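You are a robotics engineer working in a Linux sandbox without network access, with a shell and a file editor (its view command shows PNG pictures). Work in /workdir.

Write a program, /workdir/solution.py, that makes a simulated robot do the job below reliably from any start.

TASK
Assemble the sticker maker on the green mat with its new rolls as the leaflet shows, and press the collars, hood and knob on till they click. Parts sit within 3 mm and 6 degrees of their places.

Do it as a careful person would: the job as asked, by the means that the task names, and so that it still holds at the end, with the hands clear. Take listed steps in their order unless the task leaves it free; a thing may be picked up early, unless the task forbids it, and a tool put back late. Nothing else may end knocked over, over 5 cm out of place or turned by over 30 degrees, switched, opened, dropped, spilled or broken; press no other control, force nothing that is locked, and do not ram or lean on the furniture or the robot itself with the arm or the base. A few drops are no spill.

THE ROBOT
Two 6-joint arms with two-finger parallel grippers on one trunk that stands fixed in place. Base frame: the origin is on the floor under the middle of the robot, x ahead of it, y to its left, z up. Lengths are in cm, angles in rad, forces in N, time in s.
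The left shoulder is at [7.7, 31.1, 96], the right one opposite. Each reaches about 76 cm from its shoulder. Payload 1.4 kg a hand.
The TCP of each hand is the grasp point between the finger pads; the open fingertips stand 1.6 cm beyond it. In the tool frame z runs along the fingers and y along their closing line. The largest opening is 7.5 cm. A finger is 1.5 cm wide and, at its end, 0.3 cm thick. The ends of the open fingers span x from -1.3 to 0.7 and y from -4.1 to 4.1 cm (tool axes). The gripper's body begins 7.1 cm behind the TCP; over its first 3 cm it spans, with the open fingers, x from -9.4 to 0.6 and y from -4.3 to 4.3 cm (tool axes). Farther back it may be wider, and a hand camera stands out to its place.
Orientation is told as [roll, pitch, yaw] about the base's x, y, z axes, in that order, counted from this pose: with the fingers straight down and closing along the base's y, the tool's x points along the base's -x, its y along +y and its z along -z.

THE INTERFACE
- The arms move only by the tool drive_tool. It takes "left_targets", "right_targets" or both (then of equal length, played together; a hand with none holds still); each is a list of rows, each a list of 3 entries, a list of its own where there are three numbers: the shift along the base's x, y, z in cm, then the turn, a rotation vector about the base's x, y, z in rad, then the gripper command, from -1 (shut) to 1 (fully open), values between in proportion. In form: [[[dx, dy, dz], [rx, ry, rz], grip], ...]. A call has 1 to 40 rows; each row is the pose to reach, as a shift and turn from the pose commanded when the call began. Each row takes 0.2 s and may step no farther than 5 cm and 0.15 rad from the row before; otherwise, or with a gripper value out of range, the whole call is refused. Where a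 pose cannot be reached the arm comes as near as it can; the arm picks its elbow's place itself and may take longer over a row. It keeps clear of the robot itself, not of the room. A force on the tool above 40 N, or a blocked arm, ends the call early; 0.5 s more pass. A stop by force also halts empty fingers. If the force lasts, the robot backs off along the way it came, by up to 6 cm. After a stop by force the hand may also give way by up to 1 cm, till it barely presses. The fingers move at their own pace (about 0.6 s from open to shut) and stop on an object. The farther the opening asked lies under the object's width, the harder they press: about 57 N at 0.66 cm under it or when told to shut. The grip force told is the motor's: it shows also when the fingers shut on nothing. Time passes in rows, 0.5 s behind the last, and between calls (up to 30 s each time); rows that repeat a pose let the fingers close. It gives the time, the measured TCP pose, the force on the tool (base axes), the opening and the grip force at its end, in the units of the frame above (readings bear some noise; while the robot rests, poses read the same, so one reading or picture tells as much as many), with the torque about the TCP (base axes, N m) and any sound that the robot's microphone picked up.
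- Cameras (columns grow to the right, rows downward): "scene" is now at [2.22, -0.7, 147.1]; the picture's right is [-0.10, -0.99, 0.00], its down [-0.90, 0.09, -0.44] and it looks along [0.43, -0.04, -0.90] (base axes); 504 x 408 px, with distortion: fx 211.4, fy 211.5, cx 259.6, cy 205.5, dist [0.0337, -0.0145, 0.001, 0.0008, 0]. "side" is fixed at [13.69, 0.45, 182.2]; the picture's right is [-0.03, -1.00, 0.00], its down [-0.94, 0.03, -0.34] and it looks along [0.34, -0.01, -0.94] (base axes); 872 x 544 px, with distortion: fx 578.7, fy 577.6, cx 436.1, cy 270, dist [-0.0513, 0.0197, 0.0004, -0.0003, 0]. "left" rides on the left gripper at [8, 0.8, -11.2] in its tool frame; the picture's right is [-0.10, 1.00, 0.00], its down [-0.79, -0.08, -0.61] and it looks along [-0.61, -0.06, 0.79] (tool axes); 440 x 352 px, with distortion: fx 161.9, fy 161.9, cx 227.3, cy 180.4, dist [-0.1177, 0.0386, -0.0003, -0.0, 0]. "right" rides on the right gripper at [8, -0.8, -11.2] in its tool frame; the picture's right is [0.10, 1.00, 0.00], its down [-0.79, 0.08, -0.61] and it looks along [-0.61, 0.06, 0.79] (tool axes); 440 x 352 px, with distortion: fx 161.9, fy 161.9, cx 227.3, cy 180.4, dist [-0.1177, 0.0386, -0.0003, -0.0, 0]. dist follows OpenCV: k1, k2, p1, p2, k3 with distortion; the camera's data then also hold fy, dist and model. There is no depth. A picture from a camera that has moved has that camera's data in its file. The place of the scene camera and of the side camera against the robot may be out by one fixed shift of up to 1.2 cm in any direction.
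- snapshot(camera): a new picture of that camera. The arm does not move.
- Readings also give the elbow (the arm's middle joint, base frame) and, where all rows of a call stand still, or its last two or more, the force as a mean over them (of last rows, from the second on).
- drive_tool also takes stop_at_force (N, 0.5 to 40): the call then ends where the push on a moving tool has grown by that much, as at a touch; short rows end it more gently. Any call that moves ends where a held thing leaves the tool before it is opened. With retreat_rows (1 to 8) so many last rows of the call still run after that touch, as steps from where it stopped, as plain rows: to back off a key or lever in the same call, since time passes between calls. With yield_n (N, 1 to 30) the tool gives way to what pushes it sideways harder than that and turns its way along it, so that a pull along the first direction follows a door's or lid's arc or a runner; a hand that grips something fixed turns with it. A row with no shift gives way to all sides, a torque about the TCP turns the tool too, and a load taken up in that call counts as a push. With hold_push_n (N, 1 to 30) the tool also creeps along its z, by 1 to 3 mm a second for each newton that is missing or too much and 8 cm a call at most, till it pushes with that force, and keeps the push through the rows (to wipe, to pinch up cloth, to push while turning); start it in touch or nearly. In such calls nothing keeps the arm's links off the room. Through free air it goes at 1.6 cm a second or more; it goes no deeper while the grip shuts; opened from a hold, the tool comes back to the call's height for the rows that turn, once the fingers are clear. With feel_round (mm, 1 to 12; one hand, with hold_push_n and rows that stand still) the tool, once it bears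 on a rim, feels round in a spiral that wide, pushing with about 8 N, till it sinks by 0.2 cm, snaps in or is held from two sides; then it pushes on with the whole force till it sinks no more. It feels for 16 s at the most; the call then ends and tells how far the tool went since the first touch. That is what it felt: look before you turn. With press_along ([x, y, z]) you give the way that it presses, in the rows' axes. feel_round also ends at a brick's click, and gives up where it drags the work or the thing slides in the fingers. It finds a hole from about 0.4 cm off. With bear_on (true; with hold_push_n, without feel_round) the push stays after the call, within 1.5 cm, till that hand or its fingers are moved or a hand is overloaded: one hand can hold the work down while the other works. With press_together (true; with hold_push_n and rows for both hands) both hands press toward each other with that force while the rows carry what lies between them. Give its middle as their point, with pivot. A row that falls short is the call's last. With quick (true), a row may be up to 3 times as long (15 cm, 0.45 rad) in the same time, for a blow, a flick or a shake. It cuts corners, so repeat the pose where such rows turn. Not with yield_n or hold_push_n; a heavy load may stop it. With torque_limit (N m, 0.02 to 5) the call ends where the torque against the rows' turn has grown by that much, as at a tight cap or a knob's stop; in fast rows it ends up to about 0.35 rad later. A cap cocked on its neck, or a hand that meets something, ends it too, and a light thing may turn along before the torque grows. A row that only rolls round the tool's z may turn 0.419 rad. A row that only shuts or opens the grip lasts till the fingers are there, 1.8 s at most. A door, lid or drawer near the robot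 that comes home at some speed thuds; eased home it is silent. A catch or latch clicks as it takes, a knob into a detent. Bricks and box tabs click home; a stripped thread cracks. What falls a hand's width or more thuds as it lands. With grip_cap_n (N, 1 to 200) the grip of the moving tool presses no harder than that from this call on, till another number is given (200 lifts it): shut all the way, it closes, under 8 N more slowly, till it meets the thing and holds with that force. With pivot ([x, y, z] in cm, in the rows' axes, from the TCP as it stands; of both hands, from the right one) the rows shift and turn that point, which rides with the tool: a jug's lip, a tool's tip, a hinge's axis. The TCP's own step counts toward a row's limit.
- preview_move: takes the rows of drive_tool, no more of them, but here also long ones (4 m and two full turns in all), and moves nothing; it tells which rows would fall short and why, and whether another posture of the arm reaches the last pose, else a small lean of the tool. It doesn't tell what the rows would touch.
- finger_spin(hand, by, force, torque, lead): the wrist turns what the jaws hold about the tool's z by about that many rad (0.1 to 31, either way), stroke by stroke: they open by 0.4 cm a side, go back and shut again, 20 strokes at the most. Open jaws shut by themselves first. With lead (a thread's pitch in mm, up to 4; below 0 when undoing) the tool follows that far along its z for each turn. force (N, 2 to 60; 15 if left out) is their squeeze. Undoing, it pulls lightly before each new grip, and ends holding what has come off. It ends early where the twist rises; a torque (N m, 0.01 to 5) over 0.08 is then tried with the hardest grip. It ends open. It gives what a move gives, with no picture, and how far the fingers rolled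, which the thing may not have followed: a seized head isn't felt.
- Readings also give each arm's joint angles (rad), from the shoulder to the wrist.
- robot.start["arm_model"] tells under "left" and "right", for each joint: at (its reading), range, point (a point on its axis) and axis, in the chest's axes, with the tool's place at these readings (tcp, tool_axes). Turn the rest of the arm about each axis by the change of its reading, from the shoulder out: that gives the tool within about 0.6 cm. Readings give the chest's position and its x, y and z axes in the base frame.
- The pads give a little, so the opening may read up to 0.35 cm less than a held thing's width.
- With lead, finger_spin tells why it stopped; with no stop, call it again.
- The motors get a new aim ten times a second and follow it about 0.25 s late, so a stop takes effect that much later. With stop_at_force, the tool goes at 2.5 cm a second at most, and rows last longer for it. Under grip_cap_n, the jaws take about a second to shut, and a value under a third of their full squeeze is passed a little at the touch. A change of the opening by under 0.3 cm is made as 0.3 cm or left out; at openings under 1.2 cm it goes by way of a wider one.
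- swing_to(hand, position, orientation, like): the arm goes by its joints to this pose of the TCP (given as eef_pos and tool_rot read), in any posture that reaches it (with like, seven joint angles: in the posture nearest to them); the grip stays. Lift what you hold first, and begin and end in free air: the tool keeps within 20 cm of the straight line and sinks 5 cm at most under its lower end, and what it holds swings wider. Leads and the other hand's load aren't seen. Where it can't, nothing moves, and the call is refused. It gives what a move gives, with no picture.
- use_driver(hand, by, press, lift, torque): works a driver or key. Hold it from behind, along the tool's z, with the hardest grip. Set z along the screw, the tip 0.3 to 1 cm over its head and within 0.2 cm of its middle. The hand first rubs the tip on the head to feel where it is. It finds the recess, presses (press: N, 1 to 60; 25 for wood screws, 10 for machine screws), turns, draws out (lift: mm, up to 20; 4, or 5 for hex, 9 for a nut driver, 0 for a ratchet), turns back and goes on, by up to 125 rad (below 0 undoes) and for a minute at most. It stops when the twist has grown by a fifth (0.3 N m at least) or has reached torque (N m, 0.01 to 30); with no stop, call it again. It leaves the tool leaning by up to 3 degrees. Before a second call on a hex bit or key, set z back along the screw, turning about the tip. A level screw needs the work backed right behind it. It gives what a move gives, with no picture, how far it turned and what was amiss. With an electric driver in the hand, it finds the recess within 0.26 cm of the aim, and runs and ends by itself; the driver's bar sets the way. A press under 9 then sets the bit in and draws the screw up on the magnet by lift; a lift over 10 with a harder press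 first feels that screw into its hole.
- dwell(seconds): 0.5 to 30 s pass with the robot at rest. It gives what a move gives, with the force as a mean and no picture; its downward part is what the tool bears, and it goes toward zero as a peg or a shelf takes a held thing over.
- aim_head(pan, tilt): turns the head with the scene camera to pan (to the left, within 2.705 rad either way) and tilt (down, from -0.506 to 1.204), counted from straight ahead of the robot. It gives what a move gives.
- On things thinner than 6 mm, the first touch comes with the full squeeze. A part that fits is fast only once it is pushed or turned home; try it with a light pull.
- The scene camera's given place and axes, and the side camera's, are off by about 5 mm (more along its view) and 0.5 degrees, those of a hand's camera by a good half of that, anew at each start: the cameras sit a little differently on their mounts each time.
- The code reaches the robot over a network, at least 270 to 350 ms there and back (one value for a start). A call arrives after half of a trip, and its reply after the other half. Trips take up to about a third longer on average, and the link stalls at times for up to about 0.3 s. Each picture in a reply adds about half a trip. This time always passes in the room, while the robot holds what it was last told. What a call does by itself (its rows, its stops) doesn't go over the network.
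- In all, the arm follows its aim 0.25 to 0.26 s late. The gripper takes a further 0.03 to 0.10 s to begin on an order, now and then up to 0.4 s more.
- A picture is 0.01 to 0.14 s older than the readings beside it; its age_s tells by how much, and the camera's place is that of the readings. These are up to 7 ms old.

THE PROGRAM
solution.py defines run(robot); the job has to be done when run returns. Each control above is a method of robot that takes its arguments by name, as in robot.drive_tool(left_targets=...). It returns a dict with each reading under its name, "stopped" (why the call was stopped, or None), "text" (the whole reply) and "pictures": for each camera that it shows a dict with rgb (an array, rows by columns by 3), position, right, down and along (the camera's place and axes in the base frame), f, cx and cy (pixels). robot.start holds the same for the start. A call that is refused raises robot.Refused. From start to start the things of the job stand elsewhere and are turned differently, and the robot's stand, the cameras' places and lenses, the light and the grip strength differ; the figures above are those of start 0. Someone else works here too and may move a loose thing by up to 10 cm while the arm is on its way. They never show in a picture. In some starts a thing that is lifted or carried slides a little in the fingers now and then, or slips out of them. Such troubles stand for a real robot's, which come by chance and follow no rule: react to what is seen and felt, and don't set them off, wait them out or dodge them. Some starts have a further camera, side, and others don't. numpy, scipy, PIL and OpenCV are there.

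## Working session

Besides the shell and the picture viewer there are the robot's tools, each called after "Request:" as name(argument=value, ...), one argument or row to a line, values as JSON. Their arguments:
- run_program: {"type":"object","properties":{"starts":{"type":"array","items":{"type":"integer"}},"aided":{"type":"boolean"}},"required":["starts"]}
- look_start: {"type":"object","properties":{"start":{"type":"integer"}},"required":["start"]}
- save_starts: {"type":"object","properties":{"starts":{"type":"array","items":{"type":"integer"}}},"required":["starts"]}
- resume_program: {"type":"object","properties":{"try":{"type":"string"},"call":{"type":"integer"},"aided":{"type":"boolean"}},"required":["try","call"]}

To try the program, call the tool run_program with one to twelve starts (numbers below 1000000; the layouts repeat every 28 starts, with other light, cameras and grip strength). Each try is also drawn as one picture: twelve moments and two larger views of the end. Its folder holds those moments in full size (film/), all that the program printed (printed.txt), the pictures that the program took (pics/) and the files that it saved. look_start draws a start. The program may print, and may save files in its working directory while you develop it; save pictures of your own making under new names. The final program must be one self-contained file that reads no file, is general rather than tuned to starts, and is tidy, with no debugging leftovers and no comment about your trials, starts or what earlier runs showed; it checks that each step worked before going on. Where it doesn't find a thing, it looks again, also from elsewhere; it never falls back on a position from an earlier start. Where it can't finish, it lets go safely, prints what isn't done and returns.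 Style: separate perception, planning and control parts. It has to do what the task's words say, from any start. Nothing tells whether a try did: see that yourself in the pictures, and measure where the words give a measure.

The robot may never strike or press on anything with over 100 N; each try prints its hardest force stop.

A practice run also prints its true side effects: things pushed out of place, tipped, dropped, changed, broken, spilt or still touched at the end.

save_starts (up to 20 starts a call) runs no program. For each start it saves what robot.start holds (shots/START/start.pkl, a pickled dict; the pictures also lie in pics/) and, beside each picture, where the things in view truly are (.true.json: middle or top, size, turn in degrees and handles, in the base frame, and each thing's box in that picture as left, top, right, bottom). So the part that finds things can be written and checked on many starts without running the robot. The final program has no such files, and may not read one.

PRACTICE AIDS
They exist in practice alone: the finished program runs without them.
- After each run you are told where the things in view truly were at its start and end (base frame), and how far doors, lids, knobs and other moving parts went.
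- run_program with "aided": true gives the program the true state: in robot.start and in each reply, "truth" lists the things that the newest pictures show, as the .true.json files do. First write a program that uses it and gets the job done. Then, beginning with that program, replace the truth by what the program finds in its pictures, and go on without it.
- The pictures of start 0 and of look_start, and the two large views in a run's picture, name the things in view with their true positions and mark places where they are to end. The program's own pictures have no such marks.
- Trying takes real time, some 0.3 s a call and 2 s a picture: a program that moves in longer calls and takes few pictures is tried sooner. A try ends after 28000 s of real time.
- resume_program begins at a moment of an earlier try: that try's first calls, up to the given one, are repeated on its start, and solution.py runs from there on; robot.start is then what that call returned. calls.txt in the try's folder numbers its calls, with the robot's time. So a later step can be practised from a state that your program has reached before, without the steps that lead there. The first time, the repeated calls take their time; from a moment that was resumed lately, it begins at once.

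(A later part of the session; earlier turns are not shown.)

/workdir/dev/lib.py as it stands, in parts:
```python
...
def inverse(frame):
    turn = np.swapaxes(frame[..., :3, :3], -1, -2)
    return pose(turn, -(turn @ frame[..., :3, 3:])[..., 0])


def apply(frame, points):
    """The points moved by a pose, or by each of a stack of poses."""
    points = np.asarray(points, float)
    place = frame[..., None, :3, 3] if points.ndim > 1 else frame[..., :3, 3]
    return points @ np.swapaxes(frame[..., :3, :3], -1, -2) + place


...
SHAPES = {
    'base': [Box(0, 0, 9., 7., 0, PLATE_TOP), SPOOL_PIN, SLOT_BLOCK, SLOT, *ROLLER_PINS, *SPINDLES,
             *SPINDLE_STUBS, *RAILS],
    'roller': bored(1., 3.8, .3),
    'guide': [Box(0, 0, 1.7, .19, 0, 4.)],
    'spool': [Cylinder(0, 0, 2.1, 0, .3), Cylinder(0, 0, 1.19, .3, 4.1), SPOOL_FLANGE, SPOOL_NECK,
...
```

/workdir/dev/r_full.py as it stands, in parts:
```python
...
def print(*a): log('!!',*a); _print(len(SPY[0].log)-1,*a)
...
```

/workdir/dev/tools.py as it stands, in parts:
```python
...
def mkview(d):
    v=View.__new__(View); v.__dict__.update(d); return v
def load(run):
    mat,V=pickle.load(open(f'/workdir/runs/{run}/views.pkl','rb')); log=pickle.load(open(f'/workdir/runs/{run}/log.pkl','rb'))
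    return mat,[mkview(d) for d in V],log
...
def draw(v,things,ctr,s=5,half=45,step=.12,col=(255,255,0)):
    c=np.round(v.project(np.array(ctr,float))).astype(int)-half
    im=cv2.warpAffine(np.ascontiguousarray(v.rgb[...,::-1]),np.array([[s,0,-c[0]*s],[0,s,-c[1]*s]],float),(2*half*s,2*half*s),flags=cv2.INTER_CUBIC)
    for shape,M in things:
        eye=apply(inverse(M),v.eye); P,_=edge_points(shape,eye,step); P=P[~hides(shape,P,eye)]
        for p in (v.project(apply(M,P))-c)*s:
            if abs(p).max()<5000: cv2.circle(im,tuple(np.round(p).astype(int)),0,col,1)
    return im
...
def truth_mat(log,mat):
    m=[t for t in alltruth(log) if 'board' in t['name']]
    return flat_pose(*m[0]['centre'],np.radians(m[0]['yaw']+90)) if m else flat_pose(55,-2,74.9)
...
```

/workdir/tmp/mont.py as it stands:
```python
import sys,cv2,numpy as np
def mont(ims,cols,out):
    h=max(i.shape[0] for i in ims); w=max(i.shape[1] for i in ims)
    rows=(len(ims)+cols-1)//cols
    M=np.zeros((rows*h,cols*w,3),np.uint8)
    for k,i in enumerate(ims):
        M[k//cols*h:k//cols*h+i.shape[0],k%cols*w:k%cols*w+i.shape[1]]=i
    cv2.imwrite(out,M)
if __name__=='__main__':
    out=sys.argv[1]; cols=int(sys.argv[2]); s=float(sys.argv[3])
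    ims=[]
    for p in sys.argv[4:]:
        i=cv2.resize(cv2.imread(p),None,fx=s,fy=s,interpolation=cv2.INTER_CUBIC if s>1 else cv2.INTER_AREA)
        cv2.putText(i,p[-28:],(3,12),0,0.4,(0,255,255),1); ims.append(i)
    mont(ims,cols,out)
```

Request:
run_program(
  starts=[7,11],
  aided=true,
)

```text
start 7: the program ran to its end; ended at 436 s after 300 calls; force stops 0; side effects: none; picture: runs/018_start7/film.png
truly, at the start (base frame, cm): sticker maker base middle [48.3, -1.5, 77.8], turned -89.0 degrees; adhesive roll middle [28.8, 22.8, 76.8], turned -123.0 degrees; pinch roller middle [36.0, 25.1, 76.8], turned -92.0 degrees; backing paper roll middle [55.1, 24.6, 76.8], turned -88.0 degrees; pinch roller middle [59.0, 6.6, 76.8], turned 175.0 degrees; take-up spool middle [29.4, 11.5, 78.2], turned 166.0 degrees; exit guide middle [34.5, -7.8, 76.9], turned -89.0 degrees; retaining collar middle [29.9, 5.9, 75.4], turned -78.0 degrees; retaining collar middle [58.1, 19.2, 75.4], turned 43.0 degrees; clear hood middle [52.2, -25.0, 78.5], turned 95.0 degrees; winding knob middle [33.9, -24.2, 75.8], turned -174.0 degrees; green project board middle [44.9, -1.6, 74.9], turned -89.0 degrees
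truly, at the end (base frame, cm): sticker maker base middle [46.7, -1.2, 77.8], turned -100.0 degrees; adhesive roll middle [28.8, 22.7, 76.8], turned -123.0 degrees; pinch roller middle [47.6, -2.5, 77.8], turned -127.0 degrees; backing paper roll middle [55.1, 24.6, 76.8], turned -88.0 degrees; pinch roller middle [45.5, -2.2, 77.8], turned -153.0 degrees; take-up spool middle [29.4, 11.5, 78.2], turned 166.0 degrees; exit guide middle [41.4, -7.0, 76.5], turned -177.0 degrees; retaining collar middle [29.9, 5.9, 75.4], turned -78.0 degrees; retaining collar middle [58.1, 19.2, 75.4], turned 43.0 degrees; clear hood middle [52.2, -25.0, 78.5], turned 95.0 degrees; winding knob middle [33.9, -24.2, 75.8], turned -174.0 degrees
43 The hood is no longer where it was.
43 The roller is no longer where it was.
179 The guide has slid in the fingers.
181 The guide has slid in the fingers.
198 The guide has slid in the fingers.
198 Note: the base is not where it was.
201 The guide has slid in the fingers.
203 The guide has slid in the fingers.
205 The guide has slid in the fingers.
207 The guide has slid in the fingers.
211 The guide has slid in the fingers.
217 The guide is no longer where it was.
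217 Note: the guide has been moved.
247 The guide has slid in the fingers.
254 The guide has slid in the fingers.
268 The guide has slid in the fingers.
273 Note: the guide does not go home.
276 The guide has slid in the fingers.
279 The guide has slid in the fingers.
285 The guide is no longer where it was.
285 Note: the guide has been moved.
292 Note: there is no way to take the guide to its place.
293 Note: there is no way to take the guide to its place.
294 Note: there is no way to take the guide to its place.
295 Note: there is no way to take the guide to its place.
296 Note: there is no way to take the guide to its place.
297 Note: there is no way to take the guide to its place.
298 Note: there is no way to take the guide to its place.
299 LEFT ['guide', 'spool', 'adhesive roll', 'backing roll', 'collar', 'collar', 'hood', 'knob']

start 11: the program ran to its end; ended at 2241 s after 1495 calls; force stops 0; side effects: none; picture: runs/018_start11/film.png
truly, at the start (base frame, cm): sticker maker base middle [43.7, 4.6, 77.8], turned -90.0 degrees; adhesive roll middle [55.9, 31.1, 76.8], turned -30.0 degrees; pinch roller middle [35.0, 36.5, 76.8], turned 179.0 degrees; backing paper roll middle [24.7, 33.4, 76.8], turned 93.0 degrees; pinch roller middle [42.8, 29.6, 76.8], turned 131.0 degrees; take-up spool middle [25.6, -8.1, 78.2], turned -14.0 degrees; exit guide middle [29.8, -1.5, 76.9], turned -90.0 degrees; retaining collar middle [32.3, 24.7, 75.4], turned 76.0 degrees; retaining collar middle [34.2, 18.4, 75.4], turned 119.0 degrees; clear hood middle [46.4, -17.5, 78.5], turned -90.0 degrees; winding knob middle [33.0, -7.4, 75.8], turned 52.0 degrees; green project board middle [40.2, 4.6, 74.9], turned -90.0 degrees
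truly, at the end (base frame, cm): sticker maker base middle [44.1, 4.6, 77.8], turned -82.0 degrees; adhesive roll middle [46.7, 10.1, 77.8], turned -55.0 degrees; pinch roller middle [43.3, 3.3, 77.8], turned -166.0 degrees; backing paper roll middle [40.2, 9.1, 77.8], turned 66.0 degrees; pinch roller middle [45.3, 3.5, 77.8], turned 108.0 degrees; take-up spool middle [48.3, -0.4, 79.2], turned 9.0 degrees; exit guide middle [44.5, -1.5, 76.9], turned -82.0 degrees; retaining collar middle [32.4, 24.7, 75.4], turned 76.0 degrees; retaining collar middle [48.5, 9.5, 80.2], turned 105.0 degrees; clear hood middle [46.6, -17.5, 78.5], turned -89.0 degrees; winding knob middle [33.2, -7.4, 75.8], turned 52.0 degrees
64 The roller is no longer where it was.
64 Note: the roller has been moved.
127 The guide has slid in the fingers.
129 The guide has slid in the fingers.
131 The guide has slid in the fingers.
148 The guide has slid in the fingers.
160 The guide has slid in the fingers.
202 Note: the guide does not go onto its place.
214 The guide is no longer where it was.
214 Note: the guide has been moved.
242 The guide has slid in the fingers.
246 The guide has slid in the fingers.
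251 The guide has slid in the fingers.
260 The guide has slid in the fingers.
265 The guide has slid in the fingers.
270 Note: the guide does not go home.
285 The guide is no longer where it was.
324 The guide has slid in the fingers.
333 The guide has slid in the fingers.
412 Note: the spool does not go home.
506 Note: the spool does not go onto its place.
578 Note: the spool does not go home.
751 The collar has slid in the fingers.
771 Note: the left hand was stopped (stopped in row 4 (left hand): the arm was blocked; the commanded pose is now the measured one).
774 The collar has slid in the fingers.
784 Note: the collar is not where it was.
854 Note: the collar is not to be found.
925 Note: the collar is not to be found.
996 Note: the collar is not to be found.
1067 Note: the collar is not to be found.
1138 Note: the collar is not to be found.
1209 Note: the collar is not to be found.
1280 Note: the collar is not to be found.
1351 Note: the collar is not to be found.
1422 Note: the collar is not to be found.
1493 Note: the collar is not to be found.
1494 LEFT ['collar', 'collar', 'hood', 'knob']
```

```bash
cd /workdir/runs; sed -n 1,140p 018_start7/log.txt | cut -c1-130; tail -3 018_start7/log.txt
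```

```text
  43 !! The hood is no longer where it was.
  43 !! The roller is no longer where it was.
  80 LEG roller left c5.0 w2.0 take y-3 p15 [-8.17 26.91] t0 put y-30 p15 [ 4.58 -1.2 ] t0 
  83    refit roller [-0.1 0.1 -0.0 | 0.0 -0.0 -0.0] 0.71 n70 
  85    refit roller [0.1 -0.0 -0.0 | 0.0 -0.0 -0.1] 0.70 n72 
  89    refit roller [-0.0 0.0 -0.0 | 0.0 -0.0 -0.0] 0.74 n75 
  91    grasp [-0.6 -0.9 0.7 | 0.1 -0.0 -0.2]
  93    held [-0.1 -0.0 -0.7 | 0.0 -0.0 0.1] [0.0 0.1 0.0 | 0.0 -0.0 -0.0] 1.89
  95    inhand [0.3 0.1 -0.2 | 0.0 0.2 -0.0] 0.67/0.71 n47 w1.89
  97    inhand [0.1 0.1 -0.3 | 0.2 -0.1 -0.0] 0.70/0.71 n47 w1.89
  97    refit base [-0.1 0.0 0.0 | 0.0 -0.0 0.0] 0.76 n624 
  99    inhand [-0.2 0.0 0.3 | 0.1 -0.0 -0.0] 0.80/0.71 n47 w1.89
  99    refit base [-0.0 -0.0 0.0 | 0.0 -0.0 -0.0] 0.74 n624 
 104    inhand [-0.0 0.0 0.3 | 0.1 0.3 -0.0] 0.80/0.71 n47 w1.89
 104    refit base [-0.0 -0.0 0.0 | 0.0 -0.0 0.0] 0.76 n614 
 107    hover [1.3 -2.7 42.3 | -0.3 -0.2 -0.1]
 108    touch [-1.9 -0.1 33.2 | 0.0 0.2 -0.1]
 109    wiggled [0.1 -1.8 28.8 | -0.2 -0.1 -0.1]
 111    press 0 [1.5, -0.9, 5.0]
 113    inhand [0.3 -0.1 -0.3 | 0.1 0.2 -0.0] 0.71/0.71 n27 w1.89
 113    pressed [-0.0 -0.9 -0.5 | 0.1 -0.1 -0.1]
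 116    seated roller [-0.2 -0.6 -0.1 | 0.4 -0.0 0.0] 0.83 n51 
 116 LEG roller left c5.6 w2.0 take y-27 p25 [14.38  7.82] t0 put y0 p25 [ 2.46 -1.2 ] t0 
 118    refit roller [-0.2 -0.2 0.0 | 0.0 0.0 1.3] 0.72 n71 
 120    refit roller [0.1 -0.2 0.0 | -0.0 0.0 -4.4] 0.65 n73 
 125    refit roller [-0.0 0.0 0.0 | 0.0 0.0 -0.3] 0.75 n74 
 126    grasp [0.8 -0.5 1.9 | -0.1 -0.0 -0.1]
 128    held [-1.8 0.0 0.1 | -0.7 0.0 -1.5] [0.0 0.3 0.0 | -0.1 -0.0 0.1] 1.87
 130    inhand [0.3 -0.2 -0.1 | 0.1 0.4 -0.0] 0.70/0.65 n53 w1.87
 132    inhand [-0.1 -0.0 0.3 | 0.1 0.2 -0.0] 0.76/0.65 n52 w1.87
 132    refit base [0.3 -0.8 0.0 | 0.0 -0.0 -0.2] 0.74 n751 
 134    inhand [0.2 -0.0 -0.0 | 0.2 0.3 -0.1] 0.73/0.65 n53 w1.87
 134    refit base [0.0 -0.0 0.0 | -0.0 -0.0 -0.0] 0.69 n723 
 139    inhand [0.1 -0.0 -0.1 | 0.1 0.1 -0.1] 0.78/0.65 n52 w1.87
 139    refit base [0.0 0.0 0.0 | -0.0 -0.0 0.0] 0.69 n679 
 142    hover [-0.5 0.4 41.8 | -0.1 0.2 -0.2]
 143    touch [0.9 -1.0 34.0 | -0.7 -0.3 0.1]
 144    wiggled [3.2 -2.2 33.0 | -1.2 -0.8 0.1]
 151    inhand [-0.2 -0.0 0.4 | -0.0 0.1 0.0] 0.81/0.65 n52 w1.87
 151    refit base [0.0 0.0 0.0 | 0.0 -0.0 0.0] 0.70 n681 
 152    hover [-0.1 0.2 41.9 | -0.1 0.1 0.0]
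 153    touch [1.1 -0.1 31.9 | -0.1 -0.0 0.1]
 154    wiggled [2.0 0.3 26.4 | 0.0 -0.1 0.2]
 156    press 0 [0.2, 0.1, 2.6]
 158    inhand [-0.3 -0.1 -0.2 | 0.2 -0.9 -0.1] 0.70/0.65 n38 w1.87
 158    pressed [1.1 0.2 -0.9 | -0.1 -0.2 -0.1]
 161    seated roller [-0.3 0.1 -0.3 | -0.4 0.5 -0.0] 0.87 n56 
 161 LEG guide right c4.6 w0.4 take y90 p-0 [-10.48  -6.03] t0 put y90 p0 [ 1.92 -5.67] t0 
 164    refit guide [-0.3 -1.0 0.0 | -0.0 0.0 1.0] 0.58 n66 
 166    refit guide [0.2 0.7 0.0 | -0.0 -0.0 -0.4] 0.59 n70 
 171    refit guide [0.3 -0.8 0.0 | -0.0 0.0 0.3] 0.54 n79 
 173    grasp [0.9 1.8 0.7 | 0.2 -0.2 -0.2]
 175    held [11.0 -0.6 0.0 | 0.1 0.2 -1.6] [0.0 0.0 0.0 | 0.0 0.0 0.0] 0.33
 177    inhand [0.9 -1.2 -0.1 | -0.9 -2.0 0.6] 0.54/0.36 n47 w0.33
 179    inhand [-7.8 -0.8 -2.6 | 0.9 -8.6 -0.7] 0.53/0.36 n33 w0.33
 179 !! The guide has slid in the fingers.
 179    refit base [-0.1 -0.1 0.0 | 0.0 -0.0 -0.1] 0.67 n544 
 181    inhand [4.3 0.1 -0.9 | 0.6 -5.1 0.6] 0.73/0.53 n35 w0.33
 181 !! The guide has slid in the fingers.
 181    refit base [-0.1 0.4 0.0 | 0.0 -0.0 0.0] 0.65 n435 
 186    inhand [5.1 0.4 -0.1 | 0.0 7.9 -0.2] 0.41/0.73 n44 w0.33
 186    refit base [-5.4 0.5 0.0 | 0.0 -0.0 -3.8] 0.66 n418 
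 189    hover [-3.7 -6.1 11.8 | 0.1 0.2 1.2]
 190    touch [-6.0 -7.9 9.4 | -0.2 0.7 1.2]
 191    wiggled [-5.7 -5.3 9.1 | 0.3 0.5 1.1]
 198    inhand [2.8 0.7 -3.3 | 1.8 -2.7 1.0] 0.55/0.73 n39 w0.33
 198 !! The guide has slid in the fingers.
 198    refit base [-6.5 1.5 0.0 | 0.0 0.0 -2.1] 0.24 n396 
 198 !! Note: the base is not where it was.
 201    inhand [2.9 0.3 1.3 | -0.4 1.3 -0.3] 0.35/0.55 n43 w0.33
 201 !! The guide has slid in the fingers.
 203    inhand [5.3 -0.1 1.1 | 0.3 -0.1 -0.2] 0.46/0.35 n51 w0.33
 203 !! The guide has slid in the fingers.
 205    inhand [2.9 0.2 1.2 | -0.5 4.4 -0.3] 0.37/0.46 n54 w0.33
 205 !! The guide has slid in the fingers.
 207    inhand [3.7 -2.0 1.9 | 0.4 -0.4 1.4] 0.66/0.37 n59 w0.33
 207 !! The guide has slid in the fingers.
 211    inhand [-1.1 0.1 4.1 | -2.2 0.2 0.2] 0.55/0.66 n57 w0.33
 211 !! The guide has slid in the fingers.
 217 !! The guide is no longer where it was.
 217 !! Note: the guide has been moved.
 230 LEG guide right c4.5 w0.4 take y91 p1 [-10.36  -0.1 ] t3 put y79 p0 [-0.87 -5.5 ] t0 
 232    refit guide [-0.9 1.4 -0.2 | 1.8 1.4 0.0] 0.81 n68 
 234    refit guide [-0.0 -1.3 0.1 | -1.4 0.1 0.3] 0.74 n256 
 239    refit guide [-0.7 2.7 -0.8 | 3.5 1.1 -0.8] 0.69 n74 
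 241    grasp [-0.8 0.7 -0.7 | -0.0 0.1 0.0]
 243    held [-0.9 0.1 0.7 | -8.0 -1.0 13.2] [0.0 0.0 0.0 | 0.0 0.0 0.0] 0.31
 245    inhand [0.1 0.1 -0.2 | 0.4 2.0 -0.4] 0.33/0.26 n40 w0.31
 247    inhand [2.2 -0.8 3.5 | -0.9 6.5 -0.4] 0.70/0.26 n59 w0.31
 247 !! The guide has slid in the fingers.
 247    refit base [0.7 3.3 0.0 | 0.0 -0.0 -0.1] 0.48 n557 
 249    inhand [1.5 0.1 -0.1 | 0.2 -0.9 0.3] 0.59/0.70 n58 w0.31
 249    refit base [0.6 3.5 0.0 | 0.0 -0.0 0.0] 0.70 n546 
 254    inhand [-4.4 -0.4 -0.8 | -0.3 -1.0 -0.2] 0.57/0.70 n40 w0.31
 254 !! The guide has slid in the fingers.
 254    refit base [-0.0 -0.0 0.0 | 0.0 -0.0 0.0] 0.71 n555 
 257    hover [1.7 0.5 15.5 | 0.1 -0.3 -0.1]
 258    touch [2.2 -0.8 9.0 | 0.0 -0.4 -0.1]
 259    wiggled [1.1 1.1 2.5 | 0.2 -0.4 0.1]
 261    press 0 [0.1, -0.8, 5.5]
 263    inhand [-2.0 0.0 -0.5 | 0.0 2.6 0.1] 0.27/0.57 n12 w0.31
 263    pressed [4.0 2.2 2.2 | 0.3 -0.6 -0.0]
 266    press 0 [-0.6, -0.5, 7.1]
 268    inhand [-5.3 0.3 -3.9 | 0.1 1.8 0.0] 0.45/0.57 n17 w0.31
 268 !! The guide has slid in the fingers.
 268    pressed [4.2 7.7 6.3 | -1.4 -1.0 -0.6]
 271    press 0 [0.7, 1.8, 12.7]
 273    inhand [-0.9 0.1 -0.9 | 0.1 -0.7 -0.1] 0.46/0.45 n16 w0.31
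 273    pressed [4.8 7.8 6.0 | -1.6 -1.1 -0.3]
 273 !! Note: the guide does not go home.
 276    inhand [-1.6 -0.0 -1.6 | 0.0 1.4 -0.1] 0.50/0.45 n19 w0.31
 276 !! The guide has slid in the fingers.
 279    inhand [-1.2 0.0 -1.7 | 0.1 2.9 0.0] 0.50/0.50 n14 w0.31
 279 !! The guide has slid in the fingers.
 285 !! The guide is no longer where it was.
 285 !! Note: the guide has been moved.
 292 !! Note: there is no way to take the guide to its place.
 293 !! Note: there is no way to take the guide to its place.
 294 !! Note: there is no way to take the guide to its place.
 295 !! Note: there is no way to take the guide to its place.
 296 !! Note: there is no way to take the guide to its place.
 297 !! Note: there is no way to take the guide to its place.
 298 !! Note: there is no way to take the guide to its place.
 299 !! LEFT ['guide', 'spool', 'adhesive roll', 'backing roll', 'collar', 'collar', 'hood', 'knob']
 300 cpu 39
 300 short ['right hand out of reach, approached as far as the arm can: row 1 (row 1: joint 4 at its end (1 is at the shoulder); s
 300 short ['right hand out of reach, approached as far as the arm can: row 1 (row 1: joint 4 at its end (1 is at the shoulder); s
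 300 short ['right hand out of reach, approached as far as the arm can: row 1 (row 1: joint 4 at its end (1 is at the shoulder); s
 300 short ['right hand out of reach, approached as far as the arm can: row 1 (row 1: joint 4 at its end (1 is at the shoulder); s
 300 short ['right hand out of reach, approached as far as the arm can: row 1 (row 1: joint 4 at its end (1 is at the shoulder); s
 300 short ['right hand out of reach, approached as far as the arm can: row 1 (row 1: joint 4 at its end (1 is at the shoulder); s
 300 short ['right hand out of reach, approached as far as the arm can: row 1 (row 1: joint 4 at its end (1 is at the shoulder); s
 300 short ['right hand out of reach, approached as far as the arm can: row 1 (row 1: joint 4 at its end (1 is at the shoulder); s
 300 short ['right hand out of reach, approached as far as the arm can: row 1 (row 1: joint 4 at its end (1 is at the shoulder); s
 300 short ['right hand out of reach, approached as far as the arm can: row 1 (row 1: joint 4 at its end (1 is at the shoulder); s
 300 short ['right hand out of reach, approached as far as the arm can: row 1 (row 1: joint 4 at its end (1 is at the shoulder); s
 300 short ['right hand out of reach, approached as far as the arm can: row 1 (row 1: joint 4 at its end (1 is at the shoulder); s
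 300 short ['right hand out of reach, approached as far as the arm can: row 1 (row 1: joint 4 at its end (1 is at the shoulder); s
 300 short ['right hand out of reach, approached as far as the arm can: row 1 (row 1: joint 4 at its end (1 is at the shoulder); short by 0.5 cm and 0.0 rad)']
 300 short ['right hand out of reach, approached as far as the arm can: row 1 (row 1: joint 4 at its end (1 is at the shoulder); short by 0.7 cm and 0.0 rad)']
 300 short ['right hand out of reach, approached as far as the arm can: row 1 (row 1: joint 4 at its end (1 is at the shoulder); short by 0.7 cm and 0.0 rad)']
```

```bash
cd /workdir/runs; grep -v short 018_start11/log.txt | awk '$1>=318 && $1<=790' | cut -c1-110 | grep -v 'refit base \[-\?0\.[0-3] -\?0\.[0-3] ' | grep -v 'inhand \[-\?0\.[0-9] -\?0\.[0-9] -\?0\.[0-9] '; grep cpu 018_start11/log.txt
```

```text
 319    inhand [-8.3 -0.7 6.0 | -0.3 1.7 -0.4] 0.00/0.00 n0 w0.30
 324    inhand [2.3 0.1 -0.2 | 0.0 -0.5 0.2] 0.40/0.00 n13 w0.30
 324 !! The guide has slid in the fingers.
 327    hover [-0.6 0.3 14.1 | -0.1 0.0 0.3]
 328    touch [2.3 2.1 12.7 | 0.3 -0.6 0.2]
 329    wiggled [0.1 2.9 8.1 | 0.3 -0.6 0.4]
 331    press 0 [2.0, 1.4, 5.2]
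 333    inhand [-0.4 -0.3 2.5 | -0.1 -0.9 -0.2] 0.39/0.40 n13 w0.30
 333 !! The guide has slid in the fingers.
 333    pressed [8.0 3.5 1.4 | 1.2 -0.9 0.4]
 336    seated guide [1.4 0.6 -8.6 | -0.7 2.1 0.8] 0.40 n40 
 336 LEG spool left c4.5 w4.2 take y-64 p15 [-14.68 -12.59] t0 put y-33 p15 [ 7.91 -5.17] t0 
 339    refit spool [-0.1 0.0 -0.0 | -0.0 -0.0 3.2] 0.58 n210 
 341    refit spool [0.0 0.2 -0.0 | -0.0 -0.0 1.6] 0.57 n216 
 345    refit spool [-0.1 -0.1 -0.0 | -0.0 -0.0 2.1] 0.52 n221 
 346    grasp [0.6 -0.2 0.4 | -0.0 -0.1 0.2]
 348    held [-1.5 0.0 -0.7 | -0.8 -0.2 -3.2] [0.0 -0.2 0.0 | 0.0 -0.0 -0.0] 4.07
 362    hover [-1.2 0.6 27.6 | 0.1 0.2 -0.0]
 363    touch [0.5 -1.0 27.1 | -0.1 -0.1 -0.0]
 364    wiggled [2.4 -1.7 26.6 | -0.5 -0.6 -0.1]
 374    hover [2.2 -2.2 33.8 | -0.3 -0.5 -0.2]
 375    touch [1.5 -1.8 25.6 | -0.4 -0.5 -0.1]
 376    wiggled [5.1 -4.6 26.1 | -0.9 -1.6 -0.1]
 386    hover [1.8 -1.2 31.4 | -0.5 -0.2 0.1]
 387    touch [2.0 -1.2 26.4 | -0.6 -0.3 0.1]
 388    wiggled [5.9 -2.8 26.4 | -1.3 -0.9 0.0]
 396    hover [0.3 -0.7 28.7 | -0.3 0.1 -0.0]
 397    touch [-2.0 -0.5 21.2 | -0.0 0.5 -0.0]
 398    wiggled [-0.6 -0.6 21.0 | -0.0 0.1 0.1]
 400    press 0 [-0.1, 0.5, 6.8]
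 402    pressed [0.2 -0.5 7.3 | -0.3 -0.1 0.0]
 405    press 0 [-3.4, 3.2, 10.0]
 407    pressed [0.3 -0.8 6.8 | -0.4 -0.2 0.0]
 410    press 0 [-0.3, 1.1, 12.9]
 412    pressed [0.5 -0.8 6.3 | -0.3 -0.1 -0.1]
 412 !! Note: the spool does not go home.
 421    refit spool [0.7 0.2 -0.0 | -0.0 -0.0 -0.0] 0.60 n209 
 421 LEG spool left c4.5 w4.2 take y-10 p20 [ 8.13 18.  ] t0 put y-33 p20 [ 7.91 -5.15] t0 
 423    refit spool [0.0 -0.0 0.0 | -0.0 -0.0 -0.2] 0.63 n214 
 425    refit spool [0.0 -0.0 -0.0 | 0.0 -0.0 -0.0] 0.62 n217 
 428    refit spool [-0.0 0.0 -0.0 | 0.0 -0.0 -0.1] 0.59 n222 
 428    grasp [-0.3 -0.6 0.8 | -0.0 -0.2 -0.2]
 430    held [-0.3 -0.0 -0.8 | 0.1 -0.2 0.3] [0.0 0.1 0.0 | -0.2 -0.0 0.1] 4.03
 444    hover [1.5 0.2 27.9 | -0.1 -0.2 -0.0]
 445    touch [0.8 -0.1 24.7 | -0.1 -0.2 -0.0]
 446    wiggled [2.5 -1.8 27.4 | -0.7 -1.0 -0.3]
 456    hover [-0.1 -0.1 28.6 | -0.2 -0.2 -0.2]
 457    touch [1.8 -1.3 26.4 | -0.4 -0.6 -0.2]
 458    wiggled [1.2 -3.9 25.4 | -0.7 -0.8 -0.4]
 468    hover [-1.8 -0.7 26.9 | 0.2 0.1 -0.1]
 469    touch [-0.1 0.7 25.1 | 0.1 -0.1 0.1]
 470    wiggled [-0.2 -0.7 24.4 | -0.4 -0.2 0.0]
 480    hover [-0.8 1.6 25.7 | 0.2 0.3 0.2]
 481    touch [-0.1 0.6 24.9 | 0.0 0.1 0.1]
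 482    wiggled [1.7 0.2 25.8 | -0.5 -0.3 0.3]
 492    hover [-0.7 0.3 27.3 | -0.1 0.1 -0.0]
 493    touch [-0.0 -0.5 25.3 | -0.2 -0.1 -0.1]
 494    wiggled [1.2 -0.6 26.8 | -0.6 -0.6 0.0]
 503    hover [-0.1 -0.6 28.4 | -0.0 0.1 0.1]
 504    touch [-0.8 -0.2 23.9 | -0.0 0.1 0.1]
 505    wiggled [-0.3 -1.2 24.2 | -0.6 -0.4 0.2]
 506 !! Note: the spool does not go onto its place.
 517    refit spool [0.4 -0.9 -0.0 | -0.0 -0.0 -0.1] 0.59 n213 
 517 LEG spool left c4.5 w4.2 take y-10 p20 [ 8.1 18. ] t0 put y-33 p20 [ 7.89 -5.16] t0 
 519    refit spool [-0.0 -0.0 -0.0 | -0.0 -0.0 -0.3] 0.64 n216 
 521    refit spool [0.0 0.0 -0.0 | -0.0 -0.0 -0.3] 0.61 n218 
 524    refit spool [0.0 0.1 0.0 | 0.0 0.0 -0.2] 0.60 n223 
 524    grasp [-0.3 0.2 0.5 | -0.1 0.0 -0.1]
 526    held [-0.7 0.0 -1.8 | 0.2 -0.2 0.4] [0.0 -0.0 0.0 | -0.1 -0.0 0.0] 4.03
 540    hover [-0.0 1.1 27.2 | 0.0 0.1 0.2]
 541    touch [1.5 -0.9 27.3 | -0.2 -0.3 0.2]
 542    wiggled [2.1 -0.6 27.3 | -0.5 -0.6 0.2]
 552    hover [-0.9 -0.2 27.8 | -0.0 0.3 -0.2]
 553    touch [-0.7 -0.9 24.6 | -0.1 0.1 -0.3]
 554    wiggled [0.7 -1.5 25.8 | -0.2 -0.5 -0.2]
 562    hover [-0.2 0.8 27.7 | 0.2 0.0 0.1]
 563    touch [-0.4 -0.4 22.8 | 0.1 -0.1 -0.1]
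 564    wiggled [-0.1 -1.2 19.5 | -0.1 0.1 0.1]
 566    press 0 [-3.3, 2.1, 6.1]
 568    pressed [0.9 -0.6 5.8 | -0.3 0.1 0.1]
 571    press 0 [-2.0, 1.6, 9.2]
 573    pressed [0.8 -1.0 4.9 | -0.3 0.0 0.1]
 576    press 0 [0.3, 0.3, 12.8]
 578    pressed [1.0 -1.2 3.9 | -0.4 -0.1 0.1]
 578 !! Note: the spool does not go home.
 587    refit spool [-0.4 0.4 0.0 | -0.0 -0.0 -0.0] 0.62 n213 
 587 LEG spool left c4.5 w4.2 take y-10 p20 [ 7.8  18.02] t0 put y-33 p20 [ 7.9  -5.16] t0 
 589    refit spool [-0.0 -0.0 -0.0 | -0.0 -0.0 -0.1] 0.61 n215 
 591    refit spool [0.1 0.1 0.0 | -0.0 0.0 -0.3] 0.59 n218 
 595    refit spool [-0.0 0.0 -0.0 | 0.0 -0.0 -0.1] 0.60 n222 
 595    grasp [-0.9 0.1 0.2 | 0.0 0.0 -0.1]
 597    held [0.8 0.0 -0.6 | 0.1 0.1 0.3] [0.0 0.1 0.0 | -0.2 -0.0 0.1] 4.07
 611    hover [1.7 0.4 31.1 | -0.2 -0.2 0.2]
 612    touch [1.6 -0.4 25.7 | -0.3 -0.4 0.2]
 613    wiggled [5.8 -3.3 26.1 | -1.1 -1.4 0.3]
 621    hover [0.2 0.1 27.9 | -0.1 0.1 0.2]
 622    touch [1.5 -1.6 26.7 | -0.2 -0.4 0.1]
 623    wiggled [3.2 -2.9 26.3 | -0.7 -0.9 0.1]
 632    hover [-0.5 0.2 27.9 | -0.1 0.3 0.2]
 633    touch [-0.6 0.7 21.7 | -0.1 0.2 0.3]
 634    wiggled [0.1 -0.4 23.7 | -0.7 0.0 0.3]
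 640    hover [-0.5 -0.2 28.2 | 0.1 0.1 0.0]
 641    touch [-0.5 -0.5 24.2 | 0.1 0.1 0.0]
 642    wiggled [-0.6 -0.9 19.7 | 0.2 -0.2 -0.3]
 644    press 0 [0.5, -0.4, 5.2]
 646    pressed [0.7 -0.4 3.7 | 0.0 -0.5 -0.4]
 649    press 0 [0.5, -0.1, 8.1]
 651    pressed [0.8 -0.5 0.2 | 0.2 -0.3 -0.3]
 654    seated spool [0.4 -0.5 0.3 | -0.1 -0.1 -0.0] 0.64 n187 
 654 LEG adhesive roll left c4.3 w5.0 take y-4 p10 [15.9  26.43] t0 put y-33 p10 [6.61 5.27] t0 
 656    refit adhesive roll [-0.2 0.0 -0.0 | -0.0 -0.0 1.1] 0.87 n124 
 658    refit adhesive roll [0.0 -0.1 -0.0 | -0.0 -0.0 -1.3] 0.85 n128 
 661    refit adhesive roll [-0.1 0.1 -0.0 | -0.0 -0.0 -0.3] 0.79 n133 
 661    grasp [-0.6 0.7 -0.5 | 0.2 -0.3 -0.3]
 663    held [0.5 0.0 -0.5 | 0.6 -0.1 3.2] [0.0 -0.0 0.0 | 0.2 -0.0 -0.0] 4.86
 676    hover [-0.3 0.0 41.9 | -0.2 0.1 0.1]
 677    touch [-0.5 -0.3 39.0 | -0.2 -0.1 -0.1]
 678    wiggled [-0.0 0.1 38.5 | -0.4 -0.6 0.1]
 683    hover [0.2 -0.5 41.9 | -0.1 -0.1 -0.0]
 684    touch [-0.2 -1.7 38.4 | 0.1 -0.1 -0.2]
 685    wiggled [0.5 -0.9 38.7 | 0.1 -0.4 -0.2]
 691    hover [-0.5 -0.3 40.9 | 0.0 0.0 -0.1]
 692    touch [0.8 -1.9 40.6 | 0.0 -0.6 -0.1]
 693    wiggled [0.6 -1.9 38.8 | -0.4 -0.8 -0.2]
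 700    hover [0.5 -0.1 42.3 | -0.0 -0.2 0.1]
 701    touch [0.3 0.6 38.7 | 0.0 -0.3 0.1]
 702    wiggled [0.0 -0.7 30.9 | -0.6 -0.1 0.0]
 704    press 0 [-1.6, 0.3, 4.3]
 706    pressed [0.2 -0.1 0.5 | -0.3 0.2 0.1]
 709    seated adhesive roll [0.1 0.2 0.8 | -0.2 0.2 0.0] 0.82 n80 
 709 LEG backing roll left c4.3 w5.0 take y13 p-0 [-15.3   28.91] t0 put y-13 p-0 [0.06 4.5 ] t0 
 711    refit backing roll [0.3 0.4 0.0 | 0.0 -0.0 -0.4] 0.80 n119 
 713    refit backing roll [0.0 -0.0 0.0 | 0.0 0.0 -0.4] 0.80 n121 
 716    refit backing roll [-0.0 -0.2 -0.0 | -0.0 -0.0 0.4] 0.83 n127 
 716    grasp [-0.3 0.8 0.8 | 0.1 -0.0 0.2]
 718    held [0.2 0.0 -0.5 | -0.0 0.2 -2.0] [0.0 -0.0 0.0 | 0.1 -0.0 -0.0] 4.83
 722    refit base [0.5 0.1 -0.0 | 0.0 -0.0 0.0] 0.63 n518 
 729    hover [0.2 -0.2 41.1 | -0.2 -0.0 0.1]
 730    touch [0.7 -1.0 38.5 | -0.3 -0.2 0.1]
 731    wiggled [-0.1 -0.1 32.0 | -0.3 -0.0 -0.0]
 733    press 0 [0.6, -0.5, 5.6]
 735    pressed [-0.1 0.1 0.2 | -0.2 -0.0 -0.1]
 738    seated backing roll [-0.2 0.2 0.8 | 0.0 -0.1 0.0] 0.92 n75 
 738 LEG collar left c4.5 w2.4 take y-22 p5 [-5.88 13.82] t0 put y-33 p5 [6.64 5.27] t0 
 740    refit collar [-0.1 -0.1 -0.0 | -0.0 -0.0 -0.1] 0.80 n57 
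 742    refit collar [0.1 0.0 -0.0 | -0.0 0.0 -0.0] 0.75 n57 
 747    refit collar [0.0 -0.0 -0.0 | 0.0 -0.0 -0.1] 0.73 n58 
 747    grasp [-0.6 -0.9 0.6 | 0.0 0.1 -0.2]
 749    held [0.6 0.0 -0.7 | 0.0 -0.0 0.2] [0.0 -0.2 0.0 | 0.0 0.0 -0.0] 2.24
 751    inhand [-0.0 0.1 -2.7 | 0.2 -28.6 0.1] 0.65/0.77 n45 w2.24
 751 !! The collar has slid in the fingers.
 753    inhand [0.0 0.1 -1.0 | 0.1 -1.9 0.0] 0.64/0.65 n32 w2.24
 755    inhand [0.1 0.1 -1.2 | 0.1 -2.2 0.0] 0.64/0.65 n32 w2.24
 760    inhand [0.1 0.1 -1.0 | 0.1 -1.6 0.0] 0.62/0.65 n32 w2.24
 763    hover [17.2 -5.1 1.6 | -10.7 -19.3 -0.2]
 764    touch [16.5 -5.0 1.5 | -10.6 -19.2 -0.2]
 765    wiggled [16.1 -4.8 1.3 | -10.4 -19.0 -0.2]
 767    press 0 [-0.7, 1.3, 13.6]
 768    press 0 [0.4, -0.2, 18.3]
 769    press 0 [0.0, -0.1, 22.7]
 770    press 0 [-0.8, 0.5, 28.8]
 771 !! Note: the left hand was stopped (stopped in row 4 (left hand): the arm was blocked; the commanded pose
 774    inhand [0.6 0.2 -2.4 | 0.1 -2.0 0.1] 0.71/0.65 n43 w2.24
 774 !! The collar has slid in the fingers.
 784    refit collar [0.0 0.0 0.0 | 0.0 0.0 0.0] 0.00 n0 
 784 !! Note: the collar is not where it was.
1495 cpu 142
```

```bash
cd /workdir/dev; cat >> tools.py <<'E'
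def load2(run):
    mat,V=pickle.load(open(f'/workdir/runs/{run}/views.pkl','rb')); log=pickle.load(open(f'/workdir/runs/{run}/log.pkl','rb')); out={}
    for d in V:
        v=mkview(d); v.rgb=np.ascontiguousarray(log[v.call][2]['pictures'][v.arm]['rgb'],np.uint8); v.blocked=np.unpackbits(v.blocked)[:v.height*v.width].reshape(v.height,v.width)>0; out[v.call]=v
    return mat,out,log
def tr(log,call,name,mat):
    return [(apply(inverse(mat),t['centre']),t['tilt'],t['yaw']) for t in log[call][2].get('truth') or [] if name in t['name']]
def shot(v,ctr,s=5,half=45,kinds=None):
    th=[(SHAPES[k],f) for k,f in v.things if f is not None and (kinds is None or k in kinds)]
    if v.load: th.append((SHAPES[v.load[0]],v.frame@inverse(v.mount)@v.load[1]))
    if ctr is None: ctr=(v.frame@inverse(v.mount))[:3,3]
    im=draw(v,th,ctr,s,half,.25); cv2.putText(im,str(v.call),(4,16),0,.6,(0,255,255),2); return im
E
python - <<'E'
from tools import *
mat,V,log=load2('018_start11'); Mt=truth_mat(log,mat)
for c in V:
    if 345<c<415 or 640<c<660 or 745<c<776: print(c,tr(log,c,'spool' if c<700 else 'collar',Mt),tr(log,c,'base',Mt))
for c in range(395,413):
    n,k,r=log[c]
    if n=='drive_tool': print(c,np.array(k['left_targets'][-1][0]),np.degrees(k['left_targets'][-1][1]),np.array(r['left_eef_pos']),np.degrees(r['left_tool_rot']),r['left_wrist_force'],r['left_ft_torque'])
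mont([shot(V[c],None,4,55) for c in (359,402,412,651,751,753,760,774)],4,'/workdir/tmp/a.png')
E
```

```text
350 [(array([-14.92, -12.24,   5.1 ]), 1, -13.0)] [(array([ 3.8 , -0.17,  2.9 ]), 0, -83.0)]
352 [(array([ 7.91, -5.04,  8.8 ]), 1, 7.0)] [(array([ 3.8 , -0.17,  2.9 ]), 0, -83.0)]
354 [(array([ 7.91, -5.34,  8.2 ]), 0, 7.0)] [(array([ 3.8 , -0.17,  2.9 ]), 0, -83.0)]
359 [(array([ 7.81, -5.24,  6.9 ]), 0, 7.0)] [(array([ 3.8 , -0.17,  2.9 ]), 0, -83.0)]
371 [(array([ 7.81, -5.14,  6.5 ]), 1, 7.0)] [(array([ 3.8 , -0.17,  2.9 ]), 0, -83.0)]
383 [(array([ 7.81, -5.34,  7.2 ]), 0, 7.0)] [(array([ 3.8 , -0.17,  2.9 ]), 0, -83.0)]
393 [(array([ 8.01, -5.04,  7.2 ]), 0, 7.0)] [(array([ 3.8 , -0.17,  2.9 ]), 0, -83.0)]
402 [(array([ 7.81, -5.24,  5.  ]), 0, 7.0)] [(array([ 3.8 , -0.17,  2.9 ]), 0, -83.0)]
407 [(array([ 7.81, -5.24,  4.9 ]), 0, 7.0)] [(array([ 3.8 , -0.17,  2.9 ]), 0, -83.0)]
412 [(array([ 7.81, -5.24,  4.9 ]), 1, 7.0)] [(array([ 3.8 , -0.17,  2.9 ]), 0, -83.0)]
646 [(array([ 7.81, -5.24,  4.7 ]), 0, 7.0)] [(array([ 3.8 , -0.17,  2.9 ]), 0, -83.0)]
651 [(array([ 7.91, -5.24,  4.3 ]), 0, 7.0)] [(array([ 3.8 , -0.17,  2.9 ]), 0, -83.0)]
654 [(array([ 7.91, -5.24,  4.3 ]), 0, 7.0)] [(array([ 3.8 , -0.17,  2.9 ]), 0, -83.0)]
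656 [(array([ 7.91, -5.24,  4.3 ]), 0, 7.0)] [(array([ 3.8 , -0.17,  2.9 ]), 0, -83.0)]
658 [(array([ 7.91, -5.24,  4.3 ]), 0, 7.0)] [(array([ 3.8 , -0.17,  2.9 ]), 0, -83.0)]
747 [(array([-7.65, 20.24,  0.5 ]), 0, 76.0), (array([-5.86, 13.9 ,  0.5 ]), 0, 119.0)] [(array([ 3.8 , -0.17,  2.9 ]), 0, -83.0)]
751 [(array([-7.65, 20.24,  0.5 ]), 0, 76.0), (array([-5.95, 14.11,  2.6 ]), 1, 119.0)] [(array([ 3.8 , -0.17,  2.9 ]), 0, -83.0)]
753 [(array([-7.65, 20.24,  0.5 ]), 0, 76.0), (array([8.58, 4.65, 5.3 ]), 4, 107.0)] [(array([ 3.8 , -0.17,  2.9 ]), 0, -83.0)]
755 [(array([-7.65, 20.24,  0.5 ]), 0, 76.0), (array([8.58, 4.65, 5.3 ]), 4, 107.0)] [(array([ 3.8 , -0.17,  2.9 ]), 0, -83.0)]
760 [(array([-7.65, 20.24,  0.5 ]), 0, 76.0), (array([8.48, 4.65, 5.3 ]), 4, 107.0)] [(array([ 3.8 , -0.17,  2.9 ]), 0, -83.0)]
774 [(array([-7.65, 20.24,  0.5 ]), 0, 76.0), (array([9.08, 4.24, 6.  ]), 1, 105.0)] [(array([ 3.7 , -0.06,  2.9 ]), 0, -82.0)]
395 [-0.16  0.06 -0.28] [0.16 0.42 0.06] [48.12 -0.33 83.89] [ -1.78 -14.38 -33.8 ] [-1.1, 1.2, -1.1] [-0.03, 0.02, -0.02]
396 [-0.07  0.04  0.  ] [-0.02  0.05 -0.33] [48.1  -0.34 83.91] [ -2.12 -14.38 -34.09] [-0.3, -0.4, 0.6] [-0.02, -0.02, 0.0]
397 [ 0.    0.   -0.77] [0. 0. 0.] [47.89 -0.35 83.16] [ -2.12 -13.98 -34.09] [-2.6, 2.5, 0.3] [-0.02, -0.04, -0.02]
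398 [ 0.  -0.  -0.2] [0. 0. 0.] [48.   -0.36 83.14] [ -1.89 -14.32 -34.03] [2.4, -3.0, 0.2] [0.06, 0.01, 0.01]
399 [ 0.   0.  -2.2] [0. 0. 0.] [48.02 -0.38 81.76] [ -1.89 -14.21 -33.98] [1.1, -0.3, 4.3] [-0.01, 0.1, 0.01]
400 [-0.74  0.57 -1.6 ] [ 1.63  2.08 -0.  ] [47.97 -0.39 81.68] [ -1.78 -14.32 -34.21] [-0.1, 0.5, 6.8] [-0.01, 0.13, 0.0]
401 [ 0.74 -0.57  1.6 ] [-1.63 -2.08  0.  ] [48.13 -0.2  81.82] [ -2.01 -14.67 -33.92] [1.2, -1.3, 3.5] [-0.03, 0.09, 0.05]
403 [ 0.   0.  -0.1] [0. 0. 0.] [47.99 -0.36 81.72] [ -2.01 -14.61 -34.09] [1.5, -0.2, 6.0] [0.02, 0.09, 0.0]
404 [ 0.  -0.  -0.1] [0. 0. 0.] [47.98 -0.33 81.7 ] [ -2.01 -14.78 -34.09] [-1.7, 1.2, 3.3] [-0.01, 0.04, -0.02]
405 [-1.38  1.06 -2.77] [ 2.93  3.74 -0.01] [47.96 -0.27 81.52] [ -2.01 -14.38 -33.98] [-3.4, 3.2, 10.0] [-0.07, 0.11, -0.02]
406 [ 1.38 -1.06  2.77] [-2.93 -3.74  0.01] [48.01 -0.38 81.72] [ -2.01 -14.78 -34.09] [1.3, -0.4, 5.3] [0.0, 0.07, -0.02]
408 [ 0.   0.  -0.1] [0. 0. 0.] [48.02 -0.35 81.69] [ -2.01 -14.73 -34.09] [-0.2, 0.7, 2.6] [0.01, 0.08, 0.02]
409 [ 0.  -0.  -0.1] [0. 0. 0.] [48.11 -0.25 81.7 ] [ -2.01 -14.78 -33.86] [2.2, -1.1, 4.1] [0.03, 0.1, 0.01]
410 [-2.01  1.54 -3.92] [ 4.18  5.36 -0.02] [47.98 -0.31 81.42] [ -1.89 -14.15 -33.98] [-0.3, 1.1, 12.9] [-0.06, 0.18, -0.04]
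411 [ 2.01 -1.54  3.92] [-4.18 -5.36  0.02] [48.08 -0.31 81.61] [ -2.01 -14.61 -34.09] [-2.5, 0.3, 4.2] [-0.03, 0.1, 0.02]
```

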